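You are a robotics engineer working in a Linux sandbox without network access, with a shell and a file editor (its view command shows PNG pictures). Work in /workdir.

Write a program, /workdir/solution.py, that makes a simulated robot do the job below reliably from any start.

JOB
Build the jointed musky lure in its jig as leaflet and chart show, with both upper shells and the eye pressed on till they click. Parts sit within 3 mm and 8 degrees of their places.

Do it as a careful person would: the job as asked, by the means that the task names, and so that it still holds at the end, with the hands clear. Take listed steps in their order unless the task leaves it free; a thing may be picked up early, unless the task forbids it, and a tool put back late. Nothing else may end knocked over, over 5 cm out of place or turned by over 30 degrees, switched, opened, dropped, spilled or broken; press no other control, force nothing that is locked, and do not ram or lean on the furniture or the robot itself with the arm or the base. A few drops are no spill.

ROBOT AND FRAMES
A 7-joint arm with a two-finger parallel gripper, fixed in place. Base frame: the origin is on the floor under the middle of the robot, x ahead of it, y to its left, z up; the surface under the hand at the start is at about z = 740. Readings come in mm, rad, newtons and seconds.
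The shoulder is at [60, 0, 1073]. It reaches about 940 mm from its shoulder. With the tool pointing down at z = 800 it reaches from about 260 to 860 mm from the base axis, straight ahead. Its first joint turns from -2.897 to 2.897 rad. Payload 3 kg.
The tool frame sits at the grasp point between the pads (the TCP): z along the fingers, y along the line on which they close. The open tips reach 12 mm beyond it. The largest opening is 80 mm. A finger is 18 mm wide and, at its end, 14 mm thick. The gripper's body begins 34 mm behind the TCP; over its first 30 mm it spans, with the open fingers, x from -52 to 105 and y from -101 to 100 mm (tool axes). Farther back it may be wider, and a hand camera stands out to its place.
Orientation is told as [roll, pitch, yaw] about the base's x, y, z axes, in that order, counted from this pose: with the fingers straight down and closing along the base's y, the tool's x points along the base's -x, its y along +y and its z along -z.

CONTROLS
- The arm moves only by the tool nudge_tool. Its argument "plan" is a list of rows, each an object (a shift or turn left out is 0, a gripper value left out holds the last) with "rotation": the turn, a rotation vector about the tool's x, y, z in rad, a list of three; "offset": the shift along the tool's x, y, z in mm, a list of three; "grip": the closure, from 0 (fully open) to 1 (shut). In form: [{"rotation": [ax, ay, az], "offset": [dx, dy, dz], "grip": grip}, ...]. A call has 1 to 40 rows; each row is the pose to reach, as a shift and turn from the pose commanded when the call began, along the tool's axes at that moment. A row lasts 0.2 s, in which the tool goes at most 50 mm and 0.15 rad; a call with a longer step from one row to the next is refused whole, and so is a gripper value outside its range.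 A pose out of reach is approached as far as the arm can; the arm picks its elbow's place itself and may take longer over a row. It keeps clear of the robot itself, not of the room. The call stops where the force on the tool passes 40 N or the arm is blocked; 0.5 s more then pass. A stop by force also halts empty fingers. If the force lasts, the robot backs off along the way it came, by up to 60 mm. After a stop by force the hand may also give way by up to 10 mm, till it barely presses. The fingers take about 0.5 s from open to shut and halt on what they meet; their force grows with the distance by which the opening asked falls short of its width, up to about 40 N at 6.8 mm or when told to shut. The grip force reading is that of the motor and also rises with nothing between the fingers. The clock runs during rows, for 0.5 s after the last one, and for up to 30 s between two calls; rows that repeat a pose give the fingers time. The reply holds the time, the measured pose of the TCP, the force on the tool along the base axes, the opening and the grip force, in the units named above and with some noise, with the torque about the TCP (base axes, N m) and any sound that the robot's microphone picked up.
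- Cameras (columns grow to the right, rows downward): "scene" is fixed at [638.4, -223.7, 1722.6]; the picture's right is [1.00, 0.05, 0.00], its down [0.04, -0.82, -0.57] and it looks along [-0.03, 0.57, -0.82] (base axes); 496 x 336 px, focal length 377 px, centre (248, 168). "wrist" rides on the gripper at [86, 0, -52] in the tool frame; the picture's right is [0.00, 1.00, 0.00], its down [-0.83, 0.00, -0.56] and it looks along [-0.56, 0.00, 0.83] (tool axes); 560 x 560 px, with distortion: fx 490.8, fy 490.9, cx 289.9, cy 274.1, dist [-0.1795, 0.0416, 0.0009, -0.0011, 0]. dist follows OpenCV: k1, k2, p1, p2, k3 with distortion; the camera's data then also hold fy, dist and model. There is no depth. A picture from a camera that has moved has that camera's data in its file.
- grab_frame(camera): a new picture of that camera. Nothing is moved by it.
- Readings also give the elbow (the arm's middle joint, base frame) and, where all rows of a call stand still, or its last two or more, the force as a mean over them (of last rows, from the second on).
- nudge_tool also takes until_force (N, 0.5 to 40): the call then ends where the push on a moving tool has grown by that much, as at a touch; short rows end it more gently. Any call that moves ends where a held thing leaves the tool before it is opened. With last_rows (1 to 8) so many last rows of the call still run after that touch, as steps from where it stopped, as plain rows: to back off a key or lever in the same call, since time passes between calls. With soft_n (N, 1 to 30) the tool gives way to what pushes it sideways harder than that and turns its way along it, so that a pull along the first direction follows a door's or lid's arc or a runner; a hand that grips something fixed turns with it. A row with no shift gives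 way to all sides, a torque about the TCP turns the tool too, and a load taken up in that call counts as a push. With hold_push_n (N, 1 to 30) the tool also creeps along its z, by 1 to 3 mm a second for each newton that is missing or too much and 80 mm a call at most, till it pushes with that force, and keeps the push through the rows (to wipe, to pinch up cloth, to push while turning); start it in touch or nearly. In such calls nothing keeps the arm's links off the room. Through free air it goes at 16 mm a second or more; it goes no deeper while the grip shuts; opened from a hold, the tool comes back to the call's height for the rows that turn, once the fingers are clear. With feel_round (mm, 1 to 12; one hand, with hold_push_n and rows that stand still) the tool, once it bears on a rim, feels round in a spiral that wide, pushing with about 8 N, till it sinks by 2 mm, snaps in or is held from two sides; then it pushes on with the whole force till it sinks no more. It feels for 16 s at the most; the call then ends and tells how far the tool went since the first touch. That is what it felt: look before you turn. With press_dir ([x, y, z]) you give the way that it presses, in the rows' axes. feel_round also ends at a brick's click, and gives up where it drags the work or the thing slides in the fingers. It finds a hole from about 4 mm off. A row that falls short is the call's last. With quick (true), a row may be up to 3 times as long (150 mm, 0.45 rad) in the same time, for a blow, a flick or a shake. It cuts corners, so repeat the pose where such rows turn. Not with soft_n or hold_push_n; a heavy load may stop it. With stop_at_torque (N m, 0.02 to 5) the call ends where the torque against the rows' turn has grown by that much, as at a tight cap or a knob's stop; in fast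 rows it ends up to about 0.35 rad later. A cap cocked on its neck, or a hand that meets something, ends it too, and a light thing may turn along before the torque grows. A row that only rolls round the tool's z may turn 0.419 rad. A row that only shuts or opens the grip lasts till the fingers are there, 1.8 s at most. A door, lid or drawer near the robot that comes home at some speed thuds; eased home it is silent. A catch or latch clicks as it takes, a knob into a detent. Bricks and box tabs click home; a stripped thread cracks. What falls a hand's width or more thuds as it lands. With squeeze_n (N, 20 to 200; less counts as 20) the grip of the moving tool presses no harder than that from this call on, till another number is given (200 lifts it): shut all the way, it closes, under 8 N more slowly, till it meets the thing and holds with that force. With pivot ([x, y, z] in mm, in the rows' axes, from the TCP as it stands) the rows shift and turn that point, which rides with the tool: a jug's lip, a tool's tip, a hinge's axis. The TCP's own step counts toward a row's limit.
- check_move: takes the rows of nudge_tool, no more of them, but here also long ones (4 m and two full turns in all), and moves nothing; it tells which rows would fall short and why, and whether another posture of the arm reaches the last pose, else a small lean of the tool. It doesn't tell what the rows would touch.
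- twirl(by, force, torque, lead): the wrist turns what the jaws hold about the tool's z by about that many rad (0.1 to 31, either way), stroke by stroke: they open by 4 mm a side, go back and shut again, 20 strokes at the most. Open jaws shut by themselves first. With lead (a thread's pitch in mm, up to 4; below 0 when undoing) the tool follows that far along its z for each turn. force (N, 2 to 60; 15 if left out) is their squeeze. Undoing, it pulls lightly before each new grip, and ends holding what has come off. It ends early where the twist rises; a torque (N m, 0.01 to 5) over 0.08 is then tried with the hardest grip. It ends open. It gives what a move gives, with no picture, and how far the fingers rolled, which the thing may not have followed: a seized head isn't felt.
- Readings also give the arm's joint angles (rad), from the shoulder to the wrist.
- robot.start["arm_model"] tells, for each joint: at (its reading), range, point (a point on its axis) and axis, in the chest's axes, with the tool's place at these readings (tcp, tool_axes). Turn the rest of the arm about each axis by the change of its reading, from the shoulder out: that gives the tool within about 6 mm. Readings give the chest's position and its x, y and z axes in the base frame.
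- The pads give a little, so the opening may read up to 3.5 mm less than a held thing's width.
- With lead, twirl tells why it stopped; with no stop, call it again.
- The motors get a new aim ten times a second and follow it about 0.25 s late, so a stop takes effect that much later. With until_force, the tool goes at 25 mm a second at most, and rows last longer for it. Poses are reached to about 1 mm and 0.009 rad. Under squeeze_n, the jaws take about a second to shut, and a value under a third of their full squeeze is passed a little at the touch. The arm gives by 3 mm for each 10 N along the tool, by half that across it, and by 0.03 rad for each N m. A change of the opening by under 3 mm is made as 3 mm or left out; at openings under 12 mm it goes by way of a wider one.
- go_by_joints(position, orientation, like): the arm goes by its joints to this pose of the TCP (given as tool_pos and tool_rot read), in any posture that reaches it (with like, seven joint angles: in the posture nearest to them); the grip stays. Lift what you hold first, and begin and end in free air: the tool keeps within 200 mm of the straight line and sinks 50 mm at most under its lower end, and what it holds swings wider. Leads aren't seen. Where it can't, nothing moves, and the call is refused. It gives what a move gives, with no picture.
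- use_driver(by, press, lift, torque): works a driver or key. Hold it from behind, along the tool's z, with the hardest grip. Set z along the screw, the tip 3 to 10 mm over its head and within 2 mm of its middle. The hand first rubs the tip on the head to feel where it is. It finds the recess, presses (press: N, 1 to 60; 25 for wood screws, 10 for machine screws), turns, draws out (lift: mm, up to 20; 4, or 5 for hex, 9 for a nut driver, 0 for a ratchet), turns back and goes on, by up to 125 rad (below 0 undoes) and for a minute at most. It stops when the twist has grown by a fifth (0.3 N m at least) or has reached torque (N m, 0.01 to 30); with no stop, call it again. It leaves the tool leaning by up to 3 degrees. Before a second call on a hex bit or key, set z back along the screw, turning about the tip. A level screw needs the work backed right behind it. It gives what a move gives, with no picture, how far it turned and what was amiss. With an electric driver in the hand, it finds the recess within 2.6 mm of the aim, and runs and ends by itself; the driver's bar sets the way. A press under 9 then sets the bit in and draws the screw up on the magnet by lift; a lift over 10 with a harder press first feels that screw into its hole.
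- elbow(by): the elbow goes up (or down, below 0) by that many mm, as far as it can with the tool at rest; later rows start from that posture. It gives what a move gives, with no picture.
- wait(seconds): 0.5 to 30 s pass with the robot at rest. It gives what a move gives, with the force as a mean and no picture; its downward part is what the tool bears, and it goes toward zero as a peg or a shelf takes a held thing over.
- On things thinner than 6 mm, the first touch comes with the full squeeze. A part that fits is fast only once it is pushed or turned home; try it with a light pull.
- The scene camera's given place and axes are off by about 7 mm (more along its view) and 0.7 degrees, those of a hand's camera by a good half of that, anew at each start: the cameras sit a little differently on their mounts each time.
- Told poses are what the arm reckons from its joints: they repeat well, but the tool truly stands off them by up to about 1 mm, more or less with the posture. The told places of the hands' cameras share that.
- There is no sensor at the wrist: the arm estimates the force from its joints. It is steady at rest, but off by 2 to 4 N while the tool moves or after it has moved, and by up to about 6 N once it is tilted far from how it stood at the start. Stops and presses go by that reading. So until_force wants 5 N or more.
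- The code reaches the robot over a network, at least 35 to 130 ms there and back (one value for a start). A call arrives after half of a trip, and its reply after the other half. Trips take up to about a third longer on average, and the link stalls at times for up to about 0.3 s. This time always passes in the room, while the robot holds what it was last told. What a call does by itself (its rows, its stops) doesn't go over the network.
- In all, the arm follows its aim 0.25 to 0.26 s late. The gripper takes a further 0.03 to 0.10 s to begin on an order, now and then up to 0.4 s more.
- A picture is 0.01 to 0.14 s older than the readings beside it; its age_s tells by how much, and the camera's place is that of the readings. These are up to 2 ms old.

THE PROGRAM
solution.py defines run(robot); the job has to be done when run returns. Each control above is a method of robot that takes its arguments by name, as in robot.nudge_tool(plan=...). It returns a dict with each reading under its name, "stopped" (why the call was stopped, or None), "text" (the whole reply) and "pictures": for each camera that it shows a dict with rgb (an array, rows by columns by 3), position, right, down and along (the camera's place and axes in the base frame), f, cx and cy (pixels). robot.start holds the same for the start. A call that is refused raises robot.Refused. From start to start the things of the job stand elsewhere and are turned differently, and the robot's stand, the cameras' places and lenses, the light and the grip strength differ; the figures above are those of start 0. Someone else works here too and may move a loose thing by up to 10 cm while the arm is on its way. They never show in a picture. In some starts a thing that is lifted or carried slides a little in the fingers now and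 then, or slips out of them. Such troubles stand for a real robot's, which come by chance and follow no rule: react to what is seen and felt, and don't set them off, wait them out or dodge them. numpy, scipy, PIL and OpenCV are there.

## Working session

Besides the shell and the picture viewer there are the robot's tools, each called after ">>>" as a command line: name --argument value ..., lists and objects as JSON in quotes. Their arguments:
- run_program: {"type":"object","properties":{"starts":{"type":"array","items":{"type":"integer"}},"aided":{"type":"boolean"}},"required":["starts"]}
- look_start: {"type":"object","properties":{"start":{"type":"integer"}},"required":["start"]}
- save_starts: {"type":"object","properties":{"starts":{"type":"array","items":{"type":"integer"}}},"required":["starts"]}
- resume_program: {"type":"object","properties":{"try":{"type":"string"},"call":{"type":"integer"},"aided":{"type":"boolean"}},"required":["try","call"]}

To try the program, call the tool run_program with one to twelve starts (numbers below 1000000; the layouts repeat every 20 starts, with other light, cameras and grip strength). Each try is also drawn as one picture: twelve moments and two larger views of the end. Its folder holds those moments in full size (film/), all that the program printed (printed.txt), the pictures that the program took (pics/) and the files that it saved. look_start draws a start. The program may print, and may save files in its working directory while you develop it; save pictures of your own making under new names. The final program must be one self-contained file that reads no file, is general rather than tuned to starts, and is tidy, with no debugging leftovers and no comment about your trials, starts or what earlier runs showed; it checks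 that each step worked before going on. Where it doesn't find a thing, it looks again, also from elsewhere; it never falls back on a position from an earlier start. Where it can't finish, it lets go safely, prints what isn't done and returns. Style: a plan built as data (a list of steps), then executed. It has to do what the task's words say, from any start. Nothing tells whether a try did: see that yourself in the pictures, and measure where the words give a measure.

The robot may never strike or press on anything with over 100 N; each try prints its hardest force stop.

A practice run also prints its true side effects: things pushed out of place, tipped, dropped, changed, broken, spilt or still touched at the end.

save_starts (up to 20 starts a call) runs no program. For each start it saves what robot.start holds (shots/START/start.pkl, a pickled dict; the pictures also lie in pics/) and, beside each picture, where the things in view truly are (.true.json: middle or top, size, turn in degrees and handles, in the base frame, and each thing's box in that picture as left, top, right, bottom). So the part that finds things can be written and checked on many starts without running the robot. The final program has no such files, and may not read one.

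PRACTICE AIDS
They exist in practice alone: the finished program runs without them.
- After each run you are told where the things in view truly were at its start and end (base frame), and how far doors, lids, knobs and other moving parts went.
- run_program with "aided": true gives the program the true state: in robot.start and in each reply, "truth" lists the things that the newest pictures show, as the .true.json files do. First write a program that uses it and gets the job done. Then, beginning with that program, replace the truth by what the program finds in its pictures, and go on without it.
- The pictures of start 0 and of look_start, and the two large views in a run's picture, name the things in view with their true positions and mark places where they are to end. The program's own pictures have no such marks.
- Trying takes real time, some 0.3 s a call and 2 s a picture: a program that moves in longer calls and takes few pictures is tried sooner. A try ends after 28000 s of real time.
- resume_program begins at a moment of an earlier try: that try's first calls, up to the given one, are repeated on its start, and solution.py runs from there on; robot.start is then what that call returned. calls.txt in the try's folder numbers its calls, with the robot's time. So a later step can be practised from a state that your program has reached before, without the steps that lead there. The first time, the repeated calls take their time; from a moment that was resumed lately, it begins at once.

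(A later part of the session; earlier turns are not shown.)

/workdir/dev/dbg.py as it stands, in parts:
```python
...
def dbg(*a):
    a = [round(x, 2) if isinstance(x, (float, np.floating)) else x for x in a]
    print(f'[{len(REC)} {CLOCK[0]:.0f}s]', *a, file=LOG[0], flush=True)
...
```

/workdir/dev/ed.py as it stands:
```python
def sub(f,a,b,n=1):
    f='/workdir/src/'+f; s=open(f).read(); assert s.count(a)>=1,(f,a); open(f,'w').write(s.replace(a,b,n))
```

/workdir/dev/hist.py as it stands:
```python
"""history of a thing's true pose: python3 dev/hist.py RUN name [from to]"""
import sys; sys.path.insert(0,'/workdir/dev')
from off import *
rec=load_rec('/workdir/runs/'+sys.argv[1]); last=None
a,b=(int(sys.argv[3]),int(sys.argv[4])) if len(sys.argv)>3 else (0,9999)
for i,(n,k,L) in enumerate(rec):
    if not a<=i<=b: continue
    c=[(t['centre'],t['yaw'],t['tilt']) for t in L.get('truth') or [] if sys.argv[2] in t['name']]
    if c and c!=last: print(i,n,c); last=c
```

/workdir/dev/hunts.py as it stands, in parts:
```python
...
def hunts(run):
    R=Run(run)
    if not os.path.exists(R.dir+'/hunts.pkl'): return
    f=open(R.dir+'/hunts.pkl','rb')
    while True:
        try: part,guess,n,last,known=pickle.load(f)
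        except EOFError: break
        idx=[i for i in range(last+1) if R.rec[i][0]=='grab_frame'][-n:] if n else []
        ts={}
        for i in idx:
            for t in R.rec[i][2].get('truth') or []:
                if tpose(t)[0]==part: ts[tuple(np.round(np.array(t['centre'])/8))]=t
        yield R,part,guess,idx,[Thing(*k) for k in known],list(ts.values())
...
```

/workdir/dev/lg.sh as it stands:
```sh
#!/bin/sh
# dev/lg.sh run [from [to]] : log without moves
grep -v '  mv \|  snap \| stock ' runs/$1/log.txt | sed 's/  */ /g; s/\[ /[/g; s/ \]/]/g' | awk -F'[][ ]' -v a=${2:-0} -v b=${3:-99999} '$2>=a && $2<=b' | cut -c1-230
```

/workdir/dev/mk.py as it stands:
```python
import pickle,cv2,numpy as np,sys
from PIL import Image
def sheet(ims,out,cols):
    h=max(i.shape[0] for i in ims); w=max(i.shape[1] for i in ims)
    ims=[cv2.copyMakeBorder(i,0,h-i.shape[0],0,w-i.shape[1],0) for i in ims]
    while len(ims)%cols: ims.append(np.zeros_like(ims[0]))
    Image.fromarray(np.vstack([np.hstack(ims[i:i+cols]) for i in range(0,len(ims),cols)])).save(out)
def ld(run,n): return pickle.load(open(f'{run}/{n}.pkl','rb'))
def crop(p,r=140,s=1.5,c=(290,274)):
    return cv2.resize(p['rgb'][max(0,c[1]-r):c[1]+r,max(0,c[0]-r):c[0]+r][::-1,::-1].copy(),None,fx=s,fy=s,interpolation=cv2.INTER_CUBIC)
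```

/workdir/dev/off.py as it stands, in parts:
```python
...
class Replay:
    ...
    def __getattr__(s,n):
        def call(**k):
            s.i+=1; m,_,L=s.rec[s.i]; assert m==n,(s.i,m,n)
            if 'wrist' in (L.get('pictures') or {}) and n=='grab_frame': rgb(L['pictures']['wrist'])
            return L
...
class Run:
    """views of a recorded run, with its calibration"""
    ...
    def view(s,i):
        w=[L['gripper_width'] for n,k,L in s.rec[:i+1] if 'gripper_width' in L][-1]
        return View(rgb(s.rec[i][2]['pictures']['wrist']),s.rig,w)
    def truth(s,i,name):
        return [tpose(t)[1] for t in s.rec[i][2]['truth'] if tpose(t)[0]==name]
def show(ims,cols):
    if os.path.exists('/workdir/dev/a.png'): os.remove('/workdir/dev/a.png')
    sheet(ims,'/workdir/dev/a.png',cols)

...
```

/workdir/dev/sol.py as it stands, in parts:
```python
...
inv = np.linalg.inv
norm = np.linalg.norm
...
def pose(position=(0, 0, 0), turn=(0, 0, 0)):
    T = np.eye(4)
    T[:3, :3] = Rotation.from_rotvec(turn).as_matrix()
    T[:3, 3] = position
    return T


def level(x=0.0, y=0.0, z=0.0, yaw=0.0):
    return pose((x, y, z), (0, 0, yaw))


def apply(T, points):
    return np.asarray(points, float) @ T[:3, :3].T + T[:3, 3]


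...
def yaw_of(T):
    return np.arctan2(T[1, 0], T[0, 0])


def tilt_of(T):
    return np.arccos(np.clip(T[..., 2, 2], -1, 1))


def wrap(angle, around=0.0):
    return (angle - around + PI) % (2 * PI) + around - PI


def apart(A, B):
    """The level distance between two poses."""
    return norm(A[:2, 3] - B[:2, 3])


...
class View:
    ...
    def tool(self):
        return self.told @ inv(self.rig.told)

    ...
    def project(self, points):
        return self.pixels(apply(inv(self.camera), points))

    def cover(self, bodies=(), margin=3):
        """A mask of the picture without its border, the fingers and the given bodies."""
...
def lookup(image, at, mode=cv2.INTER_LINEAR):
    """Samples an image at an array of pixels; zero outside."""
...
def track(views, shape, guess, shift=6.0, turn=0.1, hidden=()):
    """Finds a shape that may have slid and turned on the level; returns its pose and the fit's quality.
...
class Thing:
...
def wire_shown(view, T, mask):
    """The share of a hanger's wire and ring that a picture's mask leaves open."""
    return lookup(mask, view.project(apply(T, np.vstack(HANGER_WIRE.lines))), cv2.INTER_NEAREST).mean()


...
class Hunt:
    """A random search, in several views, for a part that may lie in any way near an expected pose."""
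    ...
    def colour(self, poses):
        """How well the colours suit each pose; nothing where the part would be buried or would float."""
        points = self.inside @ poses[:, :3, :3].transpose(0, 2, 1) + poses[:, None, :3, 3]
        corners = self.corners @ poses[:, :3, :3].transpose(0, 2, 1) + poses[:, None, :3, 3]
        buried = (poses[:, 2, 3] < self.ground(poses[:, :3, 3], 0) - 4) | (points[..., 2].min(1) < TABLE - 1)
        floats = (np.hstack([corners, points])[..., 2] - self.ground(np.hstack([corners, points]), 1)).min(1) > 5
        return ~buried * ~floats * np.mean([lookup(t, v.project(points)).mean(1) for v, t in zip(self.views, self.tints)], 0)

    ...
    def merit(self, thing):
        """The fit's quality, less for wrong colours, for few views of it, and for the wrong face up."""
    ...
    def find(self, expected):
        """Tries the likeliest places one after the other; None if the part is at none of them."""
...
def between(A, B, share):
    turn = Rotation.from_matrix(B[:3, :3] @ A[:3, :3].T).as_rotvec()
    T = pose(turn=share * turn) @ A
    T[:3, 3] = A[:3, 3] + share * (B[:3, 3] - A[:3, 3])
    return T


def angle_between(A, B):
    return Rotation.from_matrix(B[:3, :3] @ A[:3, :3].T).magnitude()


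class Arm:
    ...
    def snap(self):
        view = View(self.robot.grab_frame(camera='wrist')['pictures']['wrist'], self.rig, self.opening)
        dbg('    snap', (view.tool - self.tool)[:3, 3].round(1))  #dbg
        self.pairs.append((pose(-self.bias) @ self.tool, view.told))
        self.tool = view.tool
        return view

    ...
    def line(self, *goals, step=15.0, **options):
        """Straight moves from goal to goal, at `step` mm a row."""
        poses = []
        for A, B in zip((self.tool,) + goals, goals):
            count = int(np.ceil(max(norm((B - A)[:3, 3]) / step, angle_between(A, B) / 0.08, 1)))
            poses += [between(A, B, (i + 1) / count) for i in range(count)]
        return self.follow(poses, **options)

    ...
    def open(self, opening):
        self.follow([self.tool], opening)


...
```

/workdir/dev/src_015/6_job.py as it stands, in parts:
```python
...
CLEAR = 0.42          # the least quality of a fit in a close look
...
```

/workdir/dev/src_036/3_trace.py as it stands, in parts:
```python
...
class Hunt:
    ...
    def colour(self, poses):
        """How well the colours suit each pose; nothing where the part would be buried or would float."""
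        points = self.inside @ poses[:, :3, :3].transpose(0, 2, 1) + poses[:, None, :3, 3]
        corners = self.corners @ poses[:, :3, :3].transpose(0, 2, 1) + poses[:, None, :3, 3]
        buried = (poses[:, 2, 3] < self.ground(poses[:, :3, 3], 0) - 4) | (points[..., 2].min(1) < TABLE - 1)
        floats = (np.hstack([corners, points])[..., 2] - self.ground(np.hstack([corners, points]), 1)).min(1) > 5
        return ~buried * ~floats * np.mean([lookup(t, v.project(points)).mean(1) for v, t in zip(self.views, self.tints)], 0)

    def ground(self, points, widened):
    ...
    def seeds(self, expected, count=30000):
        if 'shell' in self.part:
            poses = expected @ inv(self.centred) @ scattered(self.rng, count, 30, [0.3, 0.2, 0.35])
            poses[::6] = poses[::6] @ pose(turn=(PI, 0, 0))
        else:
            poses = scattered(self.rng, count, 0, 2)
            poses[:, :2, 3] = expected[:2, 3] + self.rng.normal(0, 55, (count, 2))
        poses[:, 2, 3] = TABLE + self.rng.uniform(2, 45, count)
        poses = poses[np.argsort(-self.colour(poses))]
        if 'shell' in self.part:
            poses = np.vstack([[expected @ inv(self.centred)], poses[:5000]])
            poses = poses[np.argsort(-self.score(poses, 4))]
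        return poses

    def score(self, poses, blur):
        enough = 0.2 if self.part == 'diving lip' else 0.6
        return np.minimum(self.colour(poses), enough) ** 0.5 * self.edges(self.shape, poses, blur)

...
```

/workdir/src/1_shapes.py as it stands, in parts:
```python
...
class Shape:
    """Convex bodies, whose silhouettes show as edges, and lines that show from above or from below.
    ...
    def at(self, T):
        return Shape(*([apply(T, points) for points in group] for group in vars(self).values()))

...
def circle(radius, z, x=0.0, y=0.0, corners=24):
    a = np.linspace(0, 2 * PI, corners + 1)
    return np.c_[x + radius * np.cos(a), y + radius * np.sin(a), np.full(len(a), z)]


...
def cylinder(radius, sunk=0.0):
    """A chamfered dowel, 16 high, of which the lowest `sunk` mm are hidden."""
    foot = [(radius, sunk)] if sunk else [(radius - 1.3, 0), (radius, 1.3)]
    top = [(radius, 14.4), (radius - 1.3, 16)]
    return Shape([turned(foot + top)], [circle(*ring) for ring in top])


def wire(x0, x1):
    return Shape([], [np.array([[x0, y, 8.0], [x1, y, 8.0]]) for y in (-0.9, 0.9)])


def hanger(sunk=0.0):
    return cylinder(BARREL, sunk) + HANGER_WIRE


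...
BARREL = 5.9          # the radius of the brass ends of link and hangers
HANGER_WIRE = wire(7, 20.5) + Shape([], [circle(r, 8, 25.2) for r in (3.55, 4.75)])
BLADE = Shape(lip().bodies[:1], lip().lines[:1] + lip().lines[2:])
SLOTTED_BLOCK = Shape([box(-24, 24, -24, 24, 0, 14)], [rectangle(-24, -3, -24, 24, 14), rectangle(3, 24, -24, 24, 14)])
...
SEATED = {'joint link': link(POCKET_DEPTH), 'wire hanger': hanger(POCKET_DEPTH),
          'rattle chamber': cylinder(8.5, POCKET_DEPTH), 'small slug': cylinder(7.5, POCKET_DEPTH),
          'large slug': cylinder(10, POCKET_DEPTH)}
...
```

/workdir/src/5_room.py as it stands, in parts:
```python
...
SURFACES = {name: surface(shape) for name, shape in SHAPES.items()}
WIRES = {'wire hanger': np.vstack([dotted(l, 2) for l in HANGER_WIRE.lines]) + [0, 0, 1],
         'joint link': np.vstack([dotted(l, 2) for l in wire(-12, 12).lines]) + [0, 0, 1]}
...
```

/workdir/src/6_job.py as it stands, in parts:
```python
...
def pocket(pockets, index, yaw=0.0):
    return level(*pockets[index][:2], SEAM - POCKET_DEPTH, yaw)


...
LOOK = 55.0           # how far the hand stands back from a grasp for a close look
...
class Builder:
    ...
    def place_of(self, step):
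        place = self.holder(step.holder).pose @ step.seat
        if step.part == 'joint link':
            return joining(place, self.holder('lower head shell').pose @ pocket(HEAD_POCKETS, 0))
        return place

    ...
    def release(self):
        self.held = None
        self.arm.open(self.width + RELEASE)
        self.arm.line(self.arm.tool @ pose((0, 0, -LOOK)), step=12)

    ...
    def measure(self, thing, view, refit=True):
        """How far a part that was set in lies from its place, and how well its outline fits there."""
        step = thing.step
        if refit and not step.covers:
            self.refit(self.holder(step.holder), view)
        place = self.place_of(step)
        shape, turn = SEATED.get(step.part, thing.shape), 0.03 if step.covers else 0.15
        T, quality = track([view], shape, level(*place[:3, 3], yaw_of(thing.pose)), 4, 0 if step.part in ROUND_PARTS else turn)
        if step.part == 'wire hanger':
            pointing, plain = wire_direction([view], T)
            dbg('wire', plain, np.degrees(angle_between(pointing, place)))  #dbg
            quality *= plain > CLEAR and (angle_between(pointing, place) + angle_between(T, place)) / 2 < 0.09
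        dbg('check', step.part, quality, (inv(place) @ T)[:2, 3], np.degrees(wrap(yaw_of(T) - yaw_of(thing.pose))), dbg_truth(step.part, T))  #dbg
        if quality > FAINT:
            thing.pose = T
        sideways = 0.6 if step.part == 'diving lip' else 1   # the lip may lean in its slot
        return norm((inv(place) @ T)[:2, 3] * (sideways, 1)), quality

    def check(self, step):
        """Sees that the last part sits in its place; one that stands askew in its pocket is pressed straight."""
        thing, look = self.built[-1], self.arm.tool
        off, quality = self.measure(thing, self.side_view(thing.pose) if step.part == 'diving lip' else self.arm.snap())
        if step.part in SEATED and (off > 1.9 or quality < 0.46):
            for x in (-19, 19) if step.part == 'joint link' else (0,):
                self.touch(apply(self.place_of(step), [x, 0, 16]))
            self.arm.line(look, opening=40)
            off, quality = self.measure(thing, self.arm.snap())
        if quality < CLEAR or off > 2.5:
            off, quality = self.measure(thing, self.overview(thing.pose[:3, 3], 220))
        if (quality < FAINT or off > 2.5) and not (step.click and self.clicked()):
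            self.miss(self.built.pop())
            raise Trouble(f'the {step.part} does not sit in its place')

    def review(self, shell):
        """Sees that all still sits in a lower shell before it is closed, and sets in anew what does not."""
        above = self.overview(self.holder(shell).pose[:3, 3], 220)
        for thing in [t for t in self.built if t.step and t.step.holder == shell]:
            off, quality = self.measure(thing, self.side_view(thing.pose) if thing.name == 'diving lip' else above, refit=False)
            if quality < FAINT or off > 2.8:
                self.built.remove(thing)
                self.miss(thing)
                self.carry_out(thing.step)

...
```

```bash
cd /workdir/dev; sed -n 1,30p ../src/1_shapes.py; cat > t85.py <<'EOF'
from off import *
import re, sol
from multiprocessing import Pool
ZS=(-.4,0,.4,.7,1.0,1.4)
def one(run):
    name=os.path.basename(run); out=[]
    R=Run(name)
    for kind,pat in enumerate(('look wire hanger','shut','in hand')):
      for s in [s for s in open(run+'/log.txt').read().split('=====') if s.startswith(' wire hanger')]:
        m=re.findall(r'\[(\d+) \d+s\] '+pat,s)
        if not m: continue
        i=int(m[-1])
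        if 'wrist' not in (R.rec[i][2].get('pictures') or {}): continue
        v=R.view(i); tr=sorted(R.truth(i,'wire hanger'),key=lambda t: apart(t,v.tool@pose((0,0,55*(kind==0)))))
        if not tr or apart(tr[0],v.tool@pose((0,0,55*(kind==0))))>15: continue
        y=lambda A: np.degrees(wrap(yaw_of(A)-yaw_of(tr[0])))
        side=(inv(tr[0])@v.camera)[:3,3]
        row=[kind,side[1]/side[2],wire_shown(v,tr[0],v.cover())]
        for dz in ZS:
            shape=cylinder(BARREL)+HANGER_WIRE.at(pose((0,0,dz)))
            T,q=track([v],shape,tr[0],2,0.1); row+=[y(T),q]
        out.append(row)
    return out
runs=[r for r in sorted(glob.glob('/workdir/runs/0[23][0-9]_*')) if os.path.exists(r+'/rig.pkl') and int(os.path.basename(r)[:3]) in (23,25,28,29,31,33,36)]
with Pool(3) as p: B=np.array(sum(p.map(one,runs),[]))
for kind in range(3):
    A=B[(B[:,0]==kind)&(B[:,2]>.65)]; print('kind',kind,len(A),'of',(B[:,0]==kind).sum())
    for j,dz in enumerate(ZS):
        e=A[:,3+2*j]; print(' ',dz,'q',A[:,4+2*j].mean().round(3),'rms',np.sqrt((e**2).mean()).round(2),'slope',np.polyfit(A[:,1],e,1).round(2))
EOF
time python3 t85.py
```

```text
# ---------------------------------------------------------------- shapes

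@dataclass
class Shape:
    """Convex bodies, whose silhouettes show as edges, and lines that show from above or from below.

    A polished plate also has the outlines of its faces at +x and -x; when it lies, only the upper one shows.
    """
    bodies: list
    lines: list = field(default_factory=list)
    below: list = field(default_factory=list)
    faces: list = field(default_factory=list)

    def __add__(self, other):
        return Shape(self.bodies + other.bodies, self.lines + other.lines, self.below + other.below)

    def at(self, T):
        return Shape(*([apply(T, points) for points in group] for group in vars(self).values()))

    def two_sided(self):
        """The same from below as from above, for a part that is 16 high."""
        return Shape(self.bodies, self.lines, [line * [1, 1, -1] + [0, 0, 16] for line in self.lines])

    @property
    def middle(self):
        points = np.vstack(self.bodies)
        return (points.min(0) + points.max(0)) / 2


def circle(radius, z, x=0.0, y=0.0, corners=24):
kind 0 219 of 219
  -0.4 q 0.767 rms 1.93 slope [-3.2  -0.11]
  0 q 0.78 rms 1.4 slope [-1.99 -0.12]
  0.4 q 0.783 rms 1.08 slope [-0.9  -0.16]
  0.7 q 0.782 rms 0.89 slope [-0.24 -0.13]
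  1.0 q 0.779 rms 1.0 slope [ 0.64 -0.12]
  1.4 q 0.766 rms 1.3 slope [ 1.59 -0.07]
kind 1 192 of 219
  -0.4 q 0.787 rms 1.35 slope [-1.16  0.08]
  0 q 0.794 rms 1.04 slope [-0.06  0.04]
  0.4 q 0.787 rms 1.39 slope [ 0.8  -0.02]
  0.7 q 0.785 rms 1.64 slope [0.88 0.01]
  1.0 q 0.783 rms 1.8 slope [1.08 0.22]
  1.4 q 0.781 rms 1.97 slope [1.38 0.32]
kind 2 192 of 219
  -0.4 q 0.759 rms 1.77 slope [-1.31 -0.07]
  0 q 0.765 rms 1.53 slope [-0.47 -0.18]
  0.4 q 0.765 rms 1.48 slope [ 0.26 -0.05]
  0.7 q 0.762 rms 1.64 slope [ 0.88 -0.1 ]
  1.0 q 0.764 rms 1.71 slope [0.9  0.08]
  1.4 q 0.761 rms 1.79 slope [1.3 0.2]
real	0m45.280s
user	1m26.369s
sys	0m0.953s
```

```bash
cd /workdir/dev; cat > e1.py <<'EOF'
from ed import sub
sub('1_shapes.py', '''HANGER_WIRE = wire(7, 20.5) + Shape([], [circle(r, 8, 25.2) for r in (3.55, 4.75)])
''', '''HANGER_WIRE = (wire(7, 20.5) + Shape([], [circle(r, 8, 25.2) for r in (3.55, 4.75)])).at(level(z=0.4))
''')
sub('5_room.py', '''for l in HANGER_WIRE.lines]) + [0, 0, 1],''', '''for l in HANGER_WIRE.lines]) + [0, 0, 0.6],''')
sub('6_job.py', '''            dbg('wire', plain, np.degrees(angle_between(pointing, place)))  #dbg
            quality *= plain > CLEAR and (angle_between(pointing, place) + angle_between(T, place)) / 2 < 0.09
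''', '''            dbg('wire', plain, np.degrees(wrap(yaw_of(pointing) - yaw_of(place))), np.degrees(wrap(yaw_of(T) - yaw_of(place))))  #dbg
            quality *= plain > CLEAR and angle_between(pointing, T) < 0.1
            T = between(T, pointing, 0.5)
''')
sub('6_job.py', '''        sideways = 0.6 if step.part == 'diving lip' else 1   # the lip may lean in its slot
        return norm((inv(place) @ T)[:2, 3] * (sideways, 1)), quality
''', '''        sideways = 0.6 if step.part == 'diving lip' else 1   # the lip may lean in its slot
        ring_off = 27 * angle_between(T, place) * (step.part == 'wire hanger')
        return max(norm((inv(place) @ T)[:2, 3] * (sideways, 1)), ring_off), quality
''')
sub('6_job.py', '''        if step.part in SEATED and (off > 1.9 or quality < 0.46):
''', '''        if step.part == 'wire hanger' and angle_between(thing.pose, self.place_of(step)) > 0.055:
            self.turn_into_line(thing)
            off, quality = self.measure(thing, self.arm.snap())
        if step.part in SEATED and (off > 1.9 or quality < 0.46):
''')
sub('6_job.py', '''    def review(self, shell):''', '''    def turn_into_line(self, hanger):
        """Takes a hanger again just as it was let go, and turns it in its pocket."""
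        arm, place = self.arm, self.place_of(hanger.step)
        hold = arm.tool @ pose((0, 0, LOOK))
        if arm.line(hold @ pose((0, 0, -15)), hold, step=6, until_force=9):
            arm.open(0)
            arm.line(place @ level(yaw=yaw_of(place) - yaw_of(hanger.pose)) @ inv(place) @ hold)
        self.release()

    def review(self, shell):''')
EOF
python3 e1.py; cat > exp11.py <<'EOF'


# ---- development only: hangers are set in 6 degrees off, to either side
_aim = Builder.aim
def _skewed_aim(b, step, view):
    _aim(b, step, view)
    if step.part == 'wire hanger':
        b.held.pose = b.held.pose @ level(yaw=np.radians(6) * (1 if np.random.default_rng(len(REC)).random() < .5 else -1))
Builder.aim = _skewed_aim
EOF
cd ..; ./build.sh dev/dbg.py dev/exp11.py; python3 -c "import solution"
```

```text
(no output)
```

>>> run_program --starts '[131,132,133,134]' --aided true

```text
start 131: the program ran to its end; ended at 462 s after 299 calls; force stops 0; side effects: none; picture: runs/042_start131/film.png
truly, at the start (base frame, mm): lower head shell middle [282.0, 710.0, 749.0], turned 166.0 degrees; lower tail shell middle [199.0, 424.0, 749.0], turned -110.0 degrees; wire hanger middle [418.0, 259.0, 748.0], turned -119.0 degrees; wire hanger middle [588.0, 463.0, 748.0], turned 85.0 degrees; wire hanger middle [346.0, 366.0, 748.0], turned -165.0 degrees; wire hanger middle [355.0, 441.0, 748.0], turned -178.0 degrees; joint link middle [500.0, 597.0, 748.0], turned 123.0 degrees; large ballast slug middle [532.0, 247.0, 748.0], turned -28.0 degrees; rattle chamber middle [571.0, 534.0, 748.0], turned 176.0 degrees; diving lip middle [664.0, 445.0, 763.0], turned -30.0 degrees; upper head shell middle [805.0, 271.0, 751.0], turned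 -35.0 degrees; upper tail shell middle [638.0, 59.0, 749.0], turned 5.0 degrees; glass eye middle [875.0, 163.0, 745.0], turned -164.0 degrees
truly, at the end (base frame, mm): lower head shell middle [568.0, 387.0, 761.0], turned -45.0 degrees; lower tail shell middle [462.0, 493.0, 761.0], turned -45.0 degrees; wire hanger middle [563.0, 359.0, 769.0], turned -135.0 degrees; wire hanger middle [627.0, 328.0, 769.0], turned -47.0 degrees; wire hanger middle [427.0, 527.0, 769.0], turned 135.0 degrees; wire hanger middle [443.0, 488.0, 769.0], turned -131.0 degrees; joint link middle [503.0, 453.0, 769.0], turned 135.0 degrees; diving lip middle [577.0, 331.0, 770.0], turned -47.0 degrees; upper head shell middle [568.0, 387.0, 781.0], turned -45.0 degrees; upper tail shell middle [462.0, 493.0, 779.0], turned -44.0 degrees; glass eye middle [605.0, 350.0, 793.0], turned -149.0 degrees; slotted block middle [661.0, 441.0, 747.0], turned -30.0 degrees; leaflet middle [595.0, 777.0, 873.0], turned -52.0 degrees; lure chart middle [936.0, 476.0, 873.0], turned -46.0 degrees
Trying again: the lower head shell has slid in the fingers.
The lure is built.

start 132: the program ran to its end; ended at 1291 s after 400 calls; force stops 0; side effects: none; picture: runs/042_start132/film.png
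truly, at the start (base frame, mm): lower head shell middle [242.0, 570.0, 749.0], turned 45.0 degrees; lower tail shell middle [381.0, 623.0, 749.0], turned -47.0 degrees; joint link middle [516.0, 609.0, 748.0], turned 154.0 degrees; large ballast slug middle [421.0, 379.0, 748.0], turned 123.0 degrees; small ballast slug middle [830.0, 308.0, 748.0], turned 46.0 degrees; rattle chamber middle [616.0, 472.0, 748.0], turned 118.0 degrees; diving lip middle [754.0, 322.0, 763.0], turned -68.0 degrees; upper head shell middle [805.0, 100.0, 751.0], turned 178.0 degrees; upper tail shell middle [577.0, 228.0, 749.0], turned 131.0 degrees; glass eye middle [744.0, 200.0, 745.0], turned -147.0 degrees
truly, at the end (base frame, mm): lower head shell middle [603.0, 352.0, 761.0], turned -45.0 degrees; lower tail shell middle [496.0, 458.0, 761.0], turned -45.0 degrees; joint link middle [537.0, 417.0, 769.0], turned 137.0 degrees; large ballast slug middle [421.0, 379.0, 748.0], turned 123.0 degrees; rattle chamber middle [575.0, 388.0, 769.0], turned 133.0 degrees; diving lip middle [754.0, 322.0, 763.0], turned -68.0 degrees; upper head shell middle [805.0, 100.0, 751.0], turned 178.0 degrees; upper tail shell middle [577.0, 228.0, 749.0], turned 131.0 degrees; slotted block middle [750.0, 320.0, 747.0], turned -68.0 degrees; lure chart middle [922.0, 448.0, 873.0], turned -45.0 degrees; leaflet middle [600.0, 805.0, 873.0], turned -52.0 degrees
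Trying again: the part has slipped from the fingers.
Trying again: the small slug is not in the fingers.
Trying again: the small slug is not where it was.
Trying again: the small slug is not where it was.
Trying again: the small slug is not where it was.
Trying again: the small slug is not where it was.
Trying again: the small slug is not where it was.
Trying again: the small slug is not where it was.
Trying again: the small slug is not where it was.
Trying again: the small slug is not where it was.
Trying again: the small slug is not where it was.
Trying again: the small slug is not where it was.
Trying again: the small slug is not where it was.
Trying again: the small slug is not where it was.
Trying again: the small slug is not where it was.
Trying again: the small slug is not where it was.
Trying again: the small slug is not where it was.
Trying again: the small slug is not where it was.
Trying again: the small slug is not where it was.
Trying again: the small slug is not where it was.
Stopped: the small slug could not be set in. Not done: small slug, large slug, wire hanger, wire hanger, wire hanger, wire hanger, diving lip, upper tail shell, upper head shell, glass eye.

start 133: the program ran to its end; ended at 920 s after 499 calls; force stops 0; side effects: none; picture: runs/042_start133/film.png
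truly, at the start (base frame, mm): lower head shell middle [392.0, 248.0, 749.0], turned -168.0 degrees; lower tail shell middle [344.0, 684.0, 749.0], turned 140.0 degrees; joint link middle [561.0, 599.0, 748.0], turned 135.0 degrees; large ballast slug middle [694.0, 215.0, 748.0], turned 74.0 degrees; small ballast slug middle [842.0, 60.0, 748.0], turned 30.0 degrees; rattle chamber middle [570.0, 267.0, 748.0], turned 127.0 degrees; diving lip middle [745.0, 427.0, 763.0], turned -8.0 degrees; upper head shell middle [661.0, 58.0, 751.0], turned 141.0 degrees; upper tail shell middle [750.0, 129.0, 749.0], turned 43.0 degrees; glass eye middle [582.0, 209.0, 745.0], turned -134.0 degrees
truly, at the end (base frame, mm): lower head shell middle [603.0, 353.0, 761.0], turned -45.0 degrees; lower tail shell middle [496.0, 458.0, 761.0], turned -45.0 degrees; wire hanger middle [476.0, 454.0, 769.0], turned -133.0 degrees; wire hanger middle [461.0, 491.0, 769.0], turned 136.0 degrees; wire hanger middle [662.0, 295.0, 769.0], turned -44.0 degrees; wire hanger middle [597.0, 325.0, 769.0], turned -136.0 degrees; joint link middle [536.0, 418.0, 769.0], turned 136.0 degrees; diving lip middle [613.0, 298.0, 770.0], turned -46.0 degrees; upper head shell middle [603.0, 353.0, 781.0], turned -44.0 degrees; upper tail shell middle [496.0, 458.0, 779.0], turned -45.0 degrees; glass eye middle [640.0, 316.0, 793.0], turned -118.0 degrees; slotted block middle [744.0, 422.0, 747.0], turned -8.0 degrees; leaflet middle [596.0, 781.0, 873.0], turned -43.0 degrees; lure chart middle [970.0, 446.0, 873.0], turned -37.0 degrees
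Trying again: the wire hanger is not in the fingers.
Trying again: the part has slipped from the fingers.
Trying again: the wire hanger is not where it was.
The lure is built.

start 134: the program ran to its end; ended at 588 s after 354 calls; force stops 0; side effects: none; picture: runs/042_start134/film.png
truly, at the start (base frame, mm): lower head shell middle [268.0, 620.0, 749.0], turned -44.0 degrees; lower tail shell middle [331.0, 807.0, 749.0], turned -90.0 degrees; wire hanger middle [260.0, 453.0, 748.0], turned -72.0 degrees; wire hanger middle [257.0, 746.0, 748.0], turned -169.0 degrees; joint link middle [365.0, 311.0, 748.0], turned 29.0 degrees; large ballast slug middle [444.0, 255.0, 748.0], turned -152.0 degrees; small ballast slug middle [710.0, 229.0, 748.0], turned 81.0 degrees; rattle chamber middle [661.0, 165.0, 748.0], turned -142.0 degrees; diving lip middle [658.0, 441.0, 763.0], turned -29.0 degrees; upper head shell middle [507.0, 148.0, 751.0], turned 162.0 degrees; upper tail shell middle [843.0, 147.0, 749.0], turned -81.0 degrees; glass eye middle [671.0, 27.0, 745.0], turned 138.0 degrees
truly, at the end (base frame, mm): lower head shell middle [568.0, 388.0, 761.0], turned -45.0 degrees; lower tail shell middle [461.0, 494.0, 761.0], turned -44.0 degrees; wire hanger middle [441.0, 489.0, 769.0], turned -133.0 degrees; wire hanger middle [563.0, 360.0, 769.0], turned -134.0 degrees; wire hanger middle [426.0, 526.0, 769.0], turned 137.0 degrees; wire hanger middle [627.0, 330.0, 769.0], turned -44.0 degrees; joint link middle [502.0, 453.0, 769.0], turned -46.0 degrees; diving lip middle [579.0, 332.0, 770.0], turned -43.0 degrees; upper head shell middle [568.0, 388.0, 781.0], turned -44.0 degrees; upper tail shell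 middle [461.0, 494.0, 779.0], turned -44.0 degrees; glass eye middle [605.0, 352.0, 793.0], turned 169.0 degrees; slotted block middle [655.0, 436.0, 747.0], turned -29.0 degrees; lure chart middle [902.0, 491.0, 873.0], turned -41.0 degrees; leaflet middle [583.0, 837.0, 873.0], turned -52.0 degrees
Trying again: the wire hanger does not sit in its place.
The lure is built.
```

```bash
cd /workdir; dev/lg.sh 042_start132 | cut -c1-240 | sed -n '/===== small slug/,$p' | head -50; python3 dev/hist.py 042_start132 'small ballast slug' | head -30
```

```text
[78 119s] ===== small slug
[78 119s] choose small slug [829.29 309.71] cost 3.31 direct False open 30.84 [0. -25. 53.35]
[80 122s] look small slug 0.7 moved [1.24 -0.55] 0.0 | true [0.5 1.2] dz 0.0 dyaw -46 tilt 0
[84 126s] shut 13.7 14.84 0.72 [1.39 0.4 -0.33] -0.0 | true [-0.4 0.4] dz 0.0 dyaw -46 tilt 0
[85 127s] set down 0.85 [669.29 160.2] [0. -25. 60.56] 757.13
[86 130s] TROUBLE the part has slipped from the fingers
[97 152s] inspect small slug small slug [809.29 276.96 740.] 0.61 4 -> None
[97 152s] choose small slug [809.29 276.96] cost 0.89 direct True open 30.84 [0. -5. 9.73]
[99 181s] look small slug 0.47 moved [0.47 -0.91] 0.0 | true [-0.2 0.1] dz 2.0 dyaw -113 tilt 90
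[103 185s] shut 0.0 14.84 0.4 [1.74 3.24 4.69] 0.0 | true [-2.3 0.3] dz 1.0 dyaw 68 tilt 90
[104 186s] TROUBLE the small slug is not in the fingers
[115 207s] inspect small slug small slug [805.64 289.25 740.] 0.59 4 -> None
[115 207s] choose small slug [805.64 289.25] cost 1.18 direct True open 30.84 [0. -5. -21.23]
[117 239s] look small slug 0.34 moved [-0.4 0.85] -0.0 | true [-0.8 2.1] dz 1.0 dyaw 68 tilt 90
[117 239s] TROUBLE the small slug is not where it was
[128 260s] inspect small slug small slug [805.71 289.21 740.] 0.55 4 -> None
[128 260s] choose small slug [805.71 289.21] cost 1.19 direct True open 30.84 [-0. -5. -21.23]
[130 288s] look small slug 0.35 moved [-0.47 0.57] 0.0 | true [-0.8 1.8] dz 1.0 dyaw 68 tilt 90
[130 288s] TROUBLE the small slug is not where it was
[141 309s] inspect small slug small slug [805.62 289.19 740.] 0.6 4 -> None
[141 309s] choose small slug [805.62 289.19] cost 1.18 direct True open 30.84 [-0. -5. -21.23]
[143 340s] look small slug 0.33 moved [-0.54 0.83] -0.0 | true [-0.9 2.] dz 1.0 dyaw 68 tilt 90
[143 340s] TROUBLE the small slug is not where it was
[154 361s] inspect small slug small slug [805.84 289.18 740.] 0.59 4 -> None
[154 361s] choose small slug [805.84 289.18] cost 1.2 direct True open 30.84 [-0. -5. -21.22]
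[156 394s] look small slug 0.31 moved [-0.6 0.91] 0.0 | true [-0.8 2.1] dz 1.0 dyaw 68 tilt 90
[156 394s] TROUBLE the small slug is not where it was
[167 415s] inspect small slug small slug [805.38 289.17 740.] 0.63 4 -> None
[167 415s] choose small slug [805.38 289.17] cost 1.16 direct True open 30.84 [-0. -5. -21.23]
[169 449s] look small slug 0.37 moved [-0.13 0.66] -0.0 | true [-0.7 1.8] dz 1.0 dyaw 68 tilt 90
[169 449s] TROUBLE the small slug is not where it was
[180 470s] inspect small slug small slug [805.32 289.4 740.] 0.59 4 -> None
[180 470s] choose small slug [805.32 289.4] cost 1.16 direct True open 30.84 [-0. -5. -21.25]
[182 504s] look small slug 0.32 moved [-0.34 0.53] 0.0 | true [-1. 1.9] dz 1.0 dyaw 68 tilt 90
[182 504s] TROUBLE the small slug is not where it was
[193 525s] inspect small slug small slug [805.81 289.44 740.] 0.58 4 -> None
[193 525s] choose small slug [805.81 289.44] cost 1.2 direct True open 30.84 [0. -5. -21.24]
[195 557s] look small slug 0.34 moved [-0.51 0.64] 0.0 | true [-0.7 2.1] dz 1.0 dyaw 68 tilt 90
[195 557s] TROUBLE the small slug is not where it was
[206 578s] inspect small slug small slug [805.3 289.51 740.] 0.56 4 -> None
[206 578s] choose small slug [805.3 289.51] cost 1.16 direct True open 30.84 [0. -5. -21.26]
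[208 610s] look small slug 0.39 moved [0.49 0.07] -0.0 | true [-0.2 1.6] dz 1.0 dyaw 68 tilt 90
[208 610s] TROUBLE the small slug is not where it was
[219 631s] inspect small slug small slug [805.61 289.52 740.] 0.53 4 -> None
[241 696s] inspect small slug small slug [429.46 709.27 740.] 0.38 4 -> None
[261 753s] inspect small slug small slug [340.42 63.44 740.] 0.21 4 -> None
[279 801s] choose small slug [805.19 289.27] cost 1.14 direct True open 30.84 [0. -5. -21.24]
[281 810s] look small slug 0.33 moved [-0.26 0.62] -0.0 | true [-1.1 1.9] dz 1.0 dyaw 68 tilt 90
[281 810s] TROUBLE the small slug is not where it was
[292 831s] inspect small slug small slug [805.23 289.07 740.] 0.58 4 -> None
0 start [([830.0, 308.0, 748.0], 46.0, 0)]
83 nudge_tool [([831.0, 308.0, 748.0], 46.0, 0)]
85 nudge_tool [([831.0, 308.0, 768.0], 46.0, 0)]
86 nudge_tool [([810.0, 276.0, 748.0], 113.0, 90)]
102 nudge_tool [([810.0, 279.0, 747.0], -68.0, 90)]
104 nudge_tool [([806.0, 290.0, 748.0], -68.0, 90)]
105 nudge_tool [([806.0, 288.0, 748.0], -68.0, 90)]
```

```bash
cd /workdir/dev; cat t41.py hunts.py | head -60; cat > t86.py <<'EOF'
from off import *
R=Run('042_start132'); f=open(R.dir+'/hunts.pkl','rb'); H=[]
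while True:
    try: H.append(pickle.load(f))
    except EOFError: break
ims=[]
for part,guess,n,i,known in H[:2]:
    idx=[j for j in range(i,0,-1) if R.rec[j][0]=='grab_frame'][:n][::-1]
    vs=[R.view(j) for j in idx]
    h=Hunt(vs,part,R.colour,[Thing(*k) for k in known]); t=h.find(guess)
    print(t,[(k[0],k[1][:2,3].round()) for k in known if apart(k[1],guess)<150])
    for x in h.tried: print('  ',apply(x.pose,x.shape.middle),round(np.degrees(tilt_of(x.pose))),round(x.quality,2),round(h.merit(x),2),h.colour((x.pose@inv(h.centred))[None]).round(2))
    for v,tn in zip(vs,h.tints):
        c=v.project(guess[None,:3,3])[0].astype(int); w=np.s_[max(c[1]-90,0):c[1]+90,max(c[0]-90,0):c[0]+90]
        ims.append(cv2.resize(v.image[w].astype(np.uint8),(330,330),interpolation=cv2.INTER_CUBIC))
    for v,tn in zip(vs,h.tints):
        c=v.project(guess[None,:3,3])[0].astype(int); w=np.s_[max(c[1]-90,0):c[1]+90,max(c[0]-90,0):c[0]+90]
        ims.append(cv2.resize(np.dstack([(tn[w]*255).astype(np.uint8)]*3),(330,330)))
show(ims,4)
EOF
python3 t86.py
```

```text
from hunts import *
import warnings
sel=sys.argv[2:]
for run in sys.argv[1].split(','):
  for R,part,guess,idx,known,ts in hunts(run):
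    if len(idx)<2 or sel and part.split()[-1] not in sel and str(idx[-1]) not in sel: continue
    t0=time.time(); H=Hunt([R.view(i) for i in idx],part,R.colour,known); th=H.find(guess)
    b=max(H.tried,key=H.merit); m=apply(b.pose,[12.3,0,8] if part=='wire hanger' else b.shape.middle)
    t=min(ts,key=lambda t:norm(m[:2]-t['centre'][:2])) if ts else None
    print(run[4:],idx[-1],part,'OK  ' if th else 'NONE',f'q {b.quality:.2f} m {H.merit(b):.2f} tilt {np.degrees(tilt_of(b.pose)):.0f} fallen {int(b.fallen)}',t and ((m-t['centre']).round(1),t['tilt']),f'{time.time()-t0:.0f}s',flush=True)
import sys; sys.path.insert(0,'/workdir/dev')
from off import *
def hunts(run):
    R=Run(run)
    if not os.path.exists(R.dir+'/hunts.pkl'): return
    f=open(R.dir+'/hunts.pkl','rb')
    while True:
        try: part,guess,n,last,known=pickle.load(f)
        except EOFError: break
        idx=[i for i in range(last+1) if R.rec[i][0]=='grab_frame'][-n:] if n else []
        ts={}
        for i in idx:
            for t in R.rec[i][2].get('truth') or []:
                if tpose(t)[0]==part: ts[tuple(np.round(np.array(t['centre'])/8))]=t
        yield R,part,guess,idx,[Thing(*k) for k in known],list(ts.values())
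def crop(v,point,half=70,size=330):
    p=v.project([point])[0]; im=np.clip(v.image*1.25,0,255).astype(np.uint8)
    return cv2.resize(cv2.getRectSubPix(im,(2*half,2*half),tuple(map(float,p))),(size,size),interpolation=cv2.INTER_CUBIC)[::-1,::-1].copy()
if __name__=='__main__':
    ims=[]
    for R,part,guess,idx,known,ts in hunts(sys.argv[1]):
        if idx and str(idx[-1]) in sys.argv[2:]:
            t=min(ts,key=lambda t:norm(np.array(t['centre'][:2])-guess[:2,3])); print(t)
            ims+=[crop(R.view(i),t['centre'],int(os.environ.get('HALF',80))) for i in idx]
        elif len(sys.argv)==2: print(part,idx,[(t['centre'],t['tilt']) for t in ts])
    if ims: show(ims,4)
None [('block with lip', array([754., 323.])), ('glass eye', array([744., 201.]))]
   [809.95 276.22 748.  ] 0 0.3 0.3 [0.88]
   [888.66 352.98 751.25] 53 0.3 0.3 [0.95]
   [866.12 377.62 750.14] 46 0.33 0.33 [1.]
   [888.45 352.97 751.32] 54 0.3 0.3 [0.94]
   [866.07 377.65 750.26] 45 0.33 0.33 [0.98]
   [883.78 388.81 749.26] 69 0.31 0.31 [1.]
None [('block with lip', array([753., 322.])), ('glass eye', array([743., 201.]))]
   [806.51 288.37 748.  ] 0 0.27 0.27 [0.85]
   [866.61 377.59 750.17] 56 0.31 0.31 [1.]
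   [865.12 386.1  753.58] 14 0.33 0.33 [1.]
   [866.07 377.12 750.69] 47 0.33 0.33 [0.97]
   [836.86 405.04 752.16] 53 0.37 0.37 [0.9]
   [890.59 351.9  751.92] 63 0.31 0.31 [0.97]
```

View /workdir/dev/a.png

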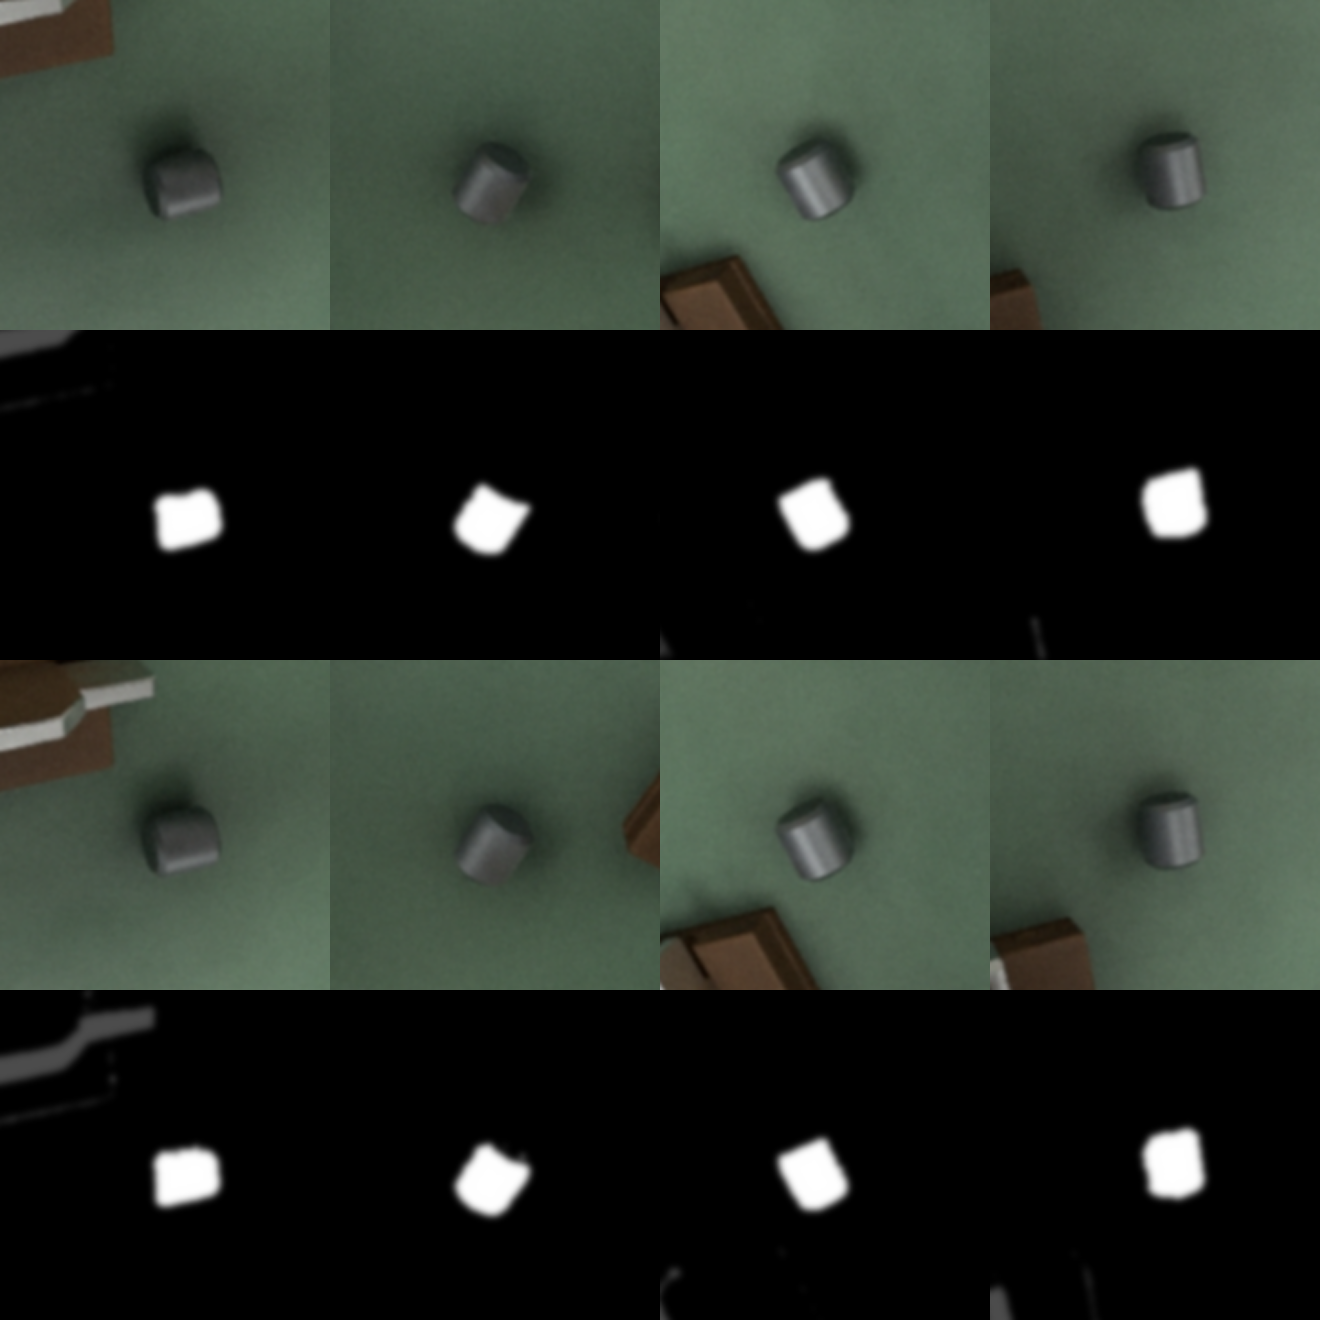

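```bash
cd /workdir/dev; cat > e2.py <<'EOF'
from ed import sub
sub('3_trace.py', '''        poses = poses[np.argsort(-self.colour(poses))]
        if 'shell' in self.part:
            poses = np.vstack([[expected @ inv(self.centred)], poses[:5000]])
            poses = poses[np.argsort(-self.score(poses, 4))]
        return poses
''', '''        colours = self.colour(poses)
        if 'shell' in self.part:
            poses = np.vstack([[expected @ inv(self.centred)], poses[np.argsort(-colours)[:5000]]])
            return poses[np.argsort(-self.score(poses, 4))]
        # A part stands out from its surroundings, as a patch on a board of the same colour does not.
        around = self.tinted(poses[:, None, :3, 3] + circle(1.5 * self.size + 3, 0, corners=10))
        return poses[np.argsort(0.7 * around + norm((poses - expected)[:, :2, 3], axis=1) / 700 - colours + (colours == 0))]
''')
sub('3_trace.py', '''        return ~buried * ~floats * np.mean([lookup(t, v.project(points)).mean(1) for v, t in zip(self.views, self.tints)], 0)
''', '''        return ~buried * ~floats * self.tinted(points)

    def tinted(self, points):
        return np.mean([lookup(t, v.project(points)).mean(1) for v, t in zip(self.views, self.tints)], 0)
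''')
EOF
cp -r ../src src_042; sed -n 30,34p ../src/1_shapes.py; ls ../runs/*/hunts.pkl | wc -l; ls ../runs/*/hunts.pkl | cut -d/ -f3 | tr '\n' ' '; nproc; free -g | head -2
```

```text
def circle(radius, z, x=0.0, y=0.0, corners=24):
    a = np.linspace(0, 2 * PI, corners + 1)
    return np.c_[x + radius * np.cos(a), y + radius * np.sin(a), np.full(len(a), z)]


66
016_start0 016_start1 016_start2 016_start5 017_start14 017_start6 018_start37 019_start31 019_start38 019_start39 019_start57 020_start43 020_start47 020_start51 020_start52 022_start62 022_start66 022_start67 022_start68 022_start69 022_start70 023_start71 023_start72 023_start75 023_start77 023_start78 024_start17 024_start37 024_start77 024_start97 025_start117 025_start80 025_start81 025_start82 025_start83 025_start85 025_start86 028_start1016 028_start87 028_start88 028_start89 028_start91 029_start87 029_start89 029_start93 029_start94 029_start95 029_start96 029_start98 031_start100 031_start101 031_start102 031_start103 031_start104 033_start122 033_start123 033_start124 033_start126 033_start130 036_start3004 036_start3018 038_start3018 039_start3018 042_start132 042_start133 042_start134 2
               total        used        free      shared  buff/cache   available
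Mem:               3           0           3           0           0           3
```

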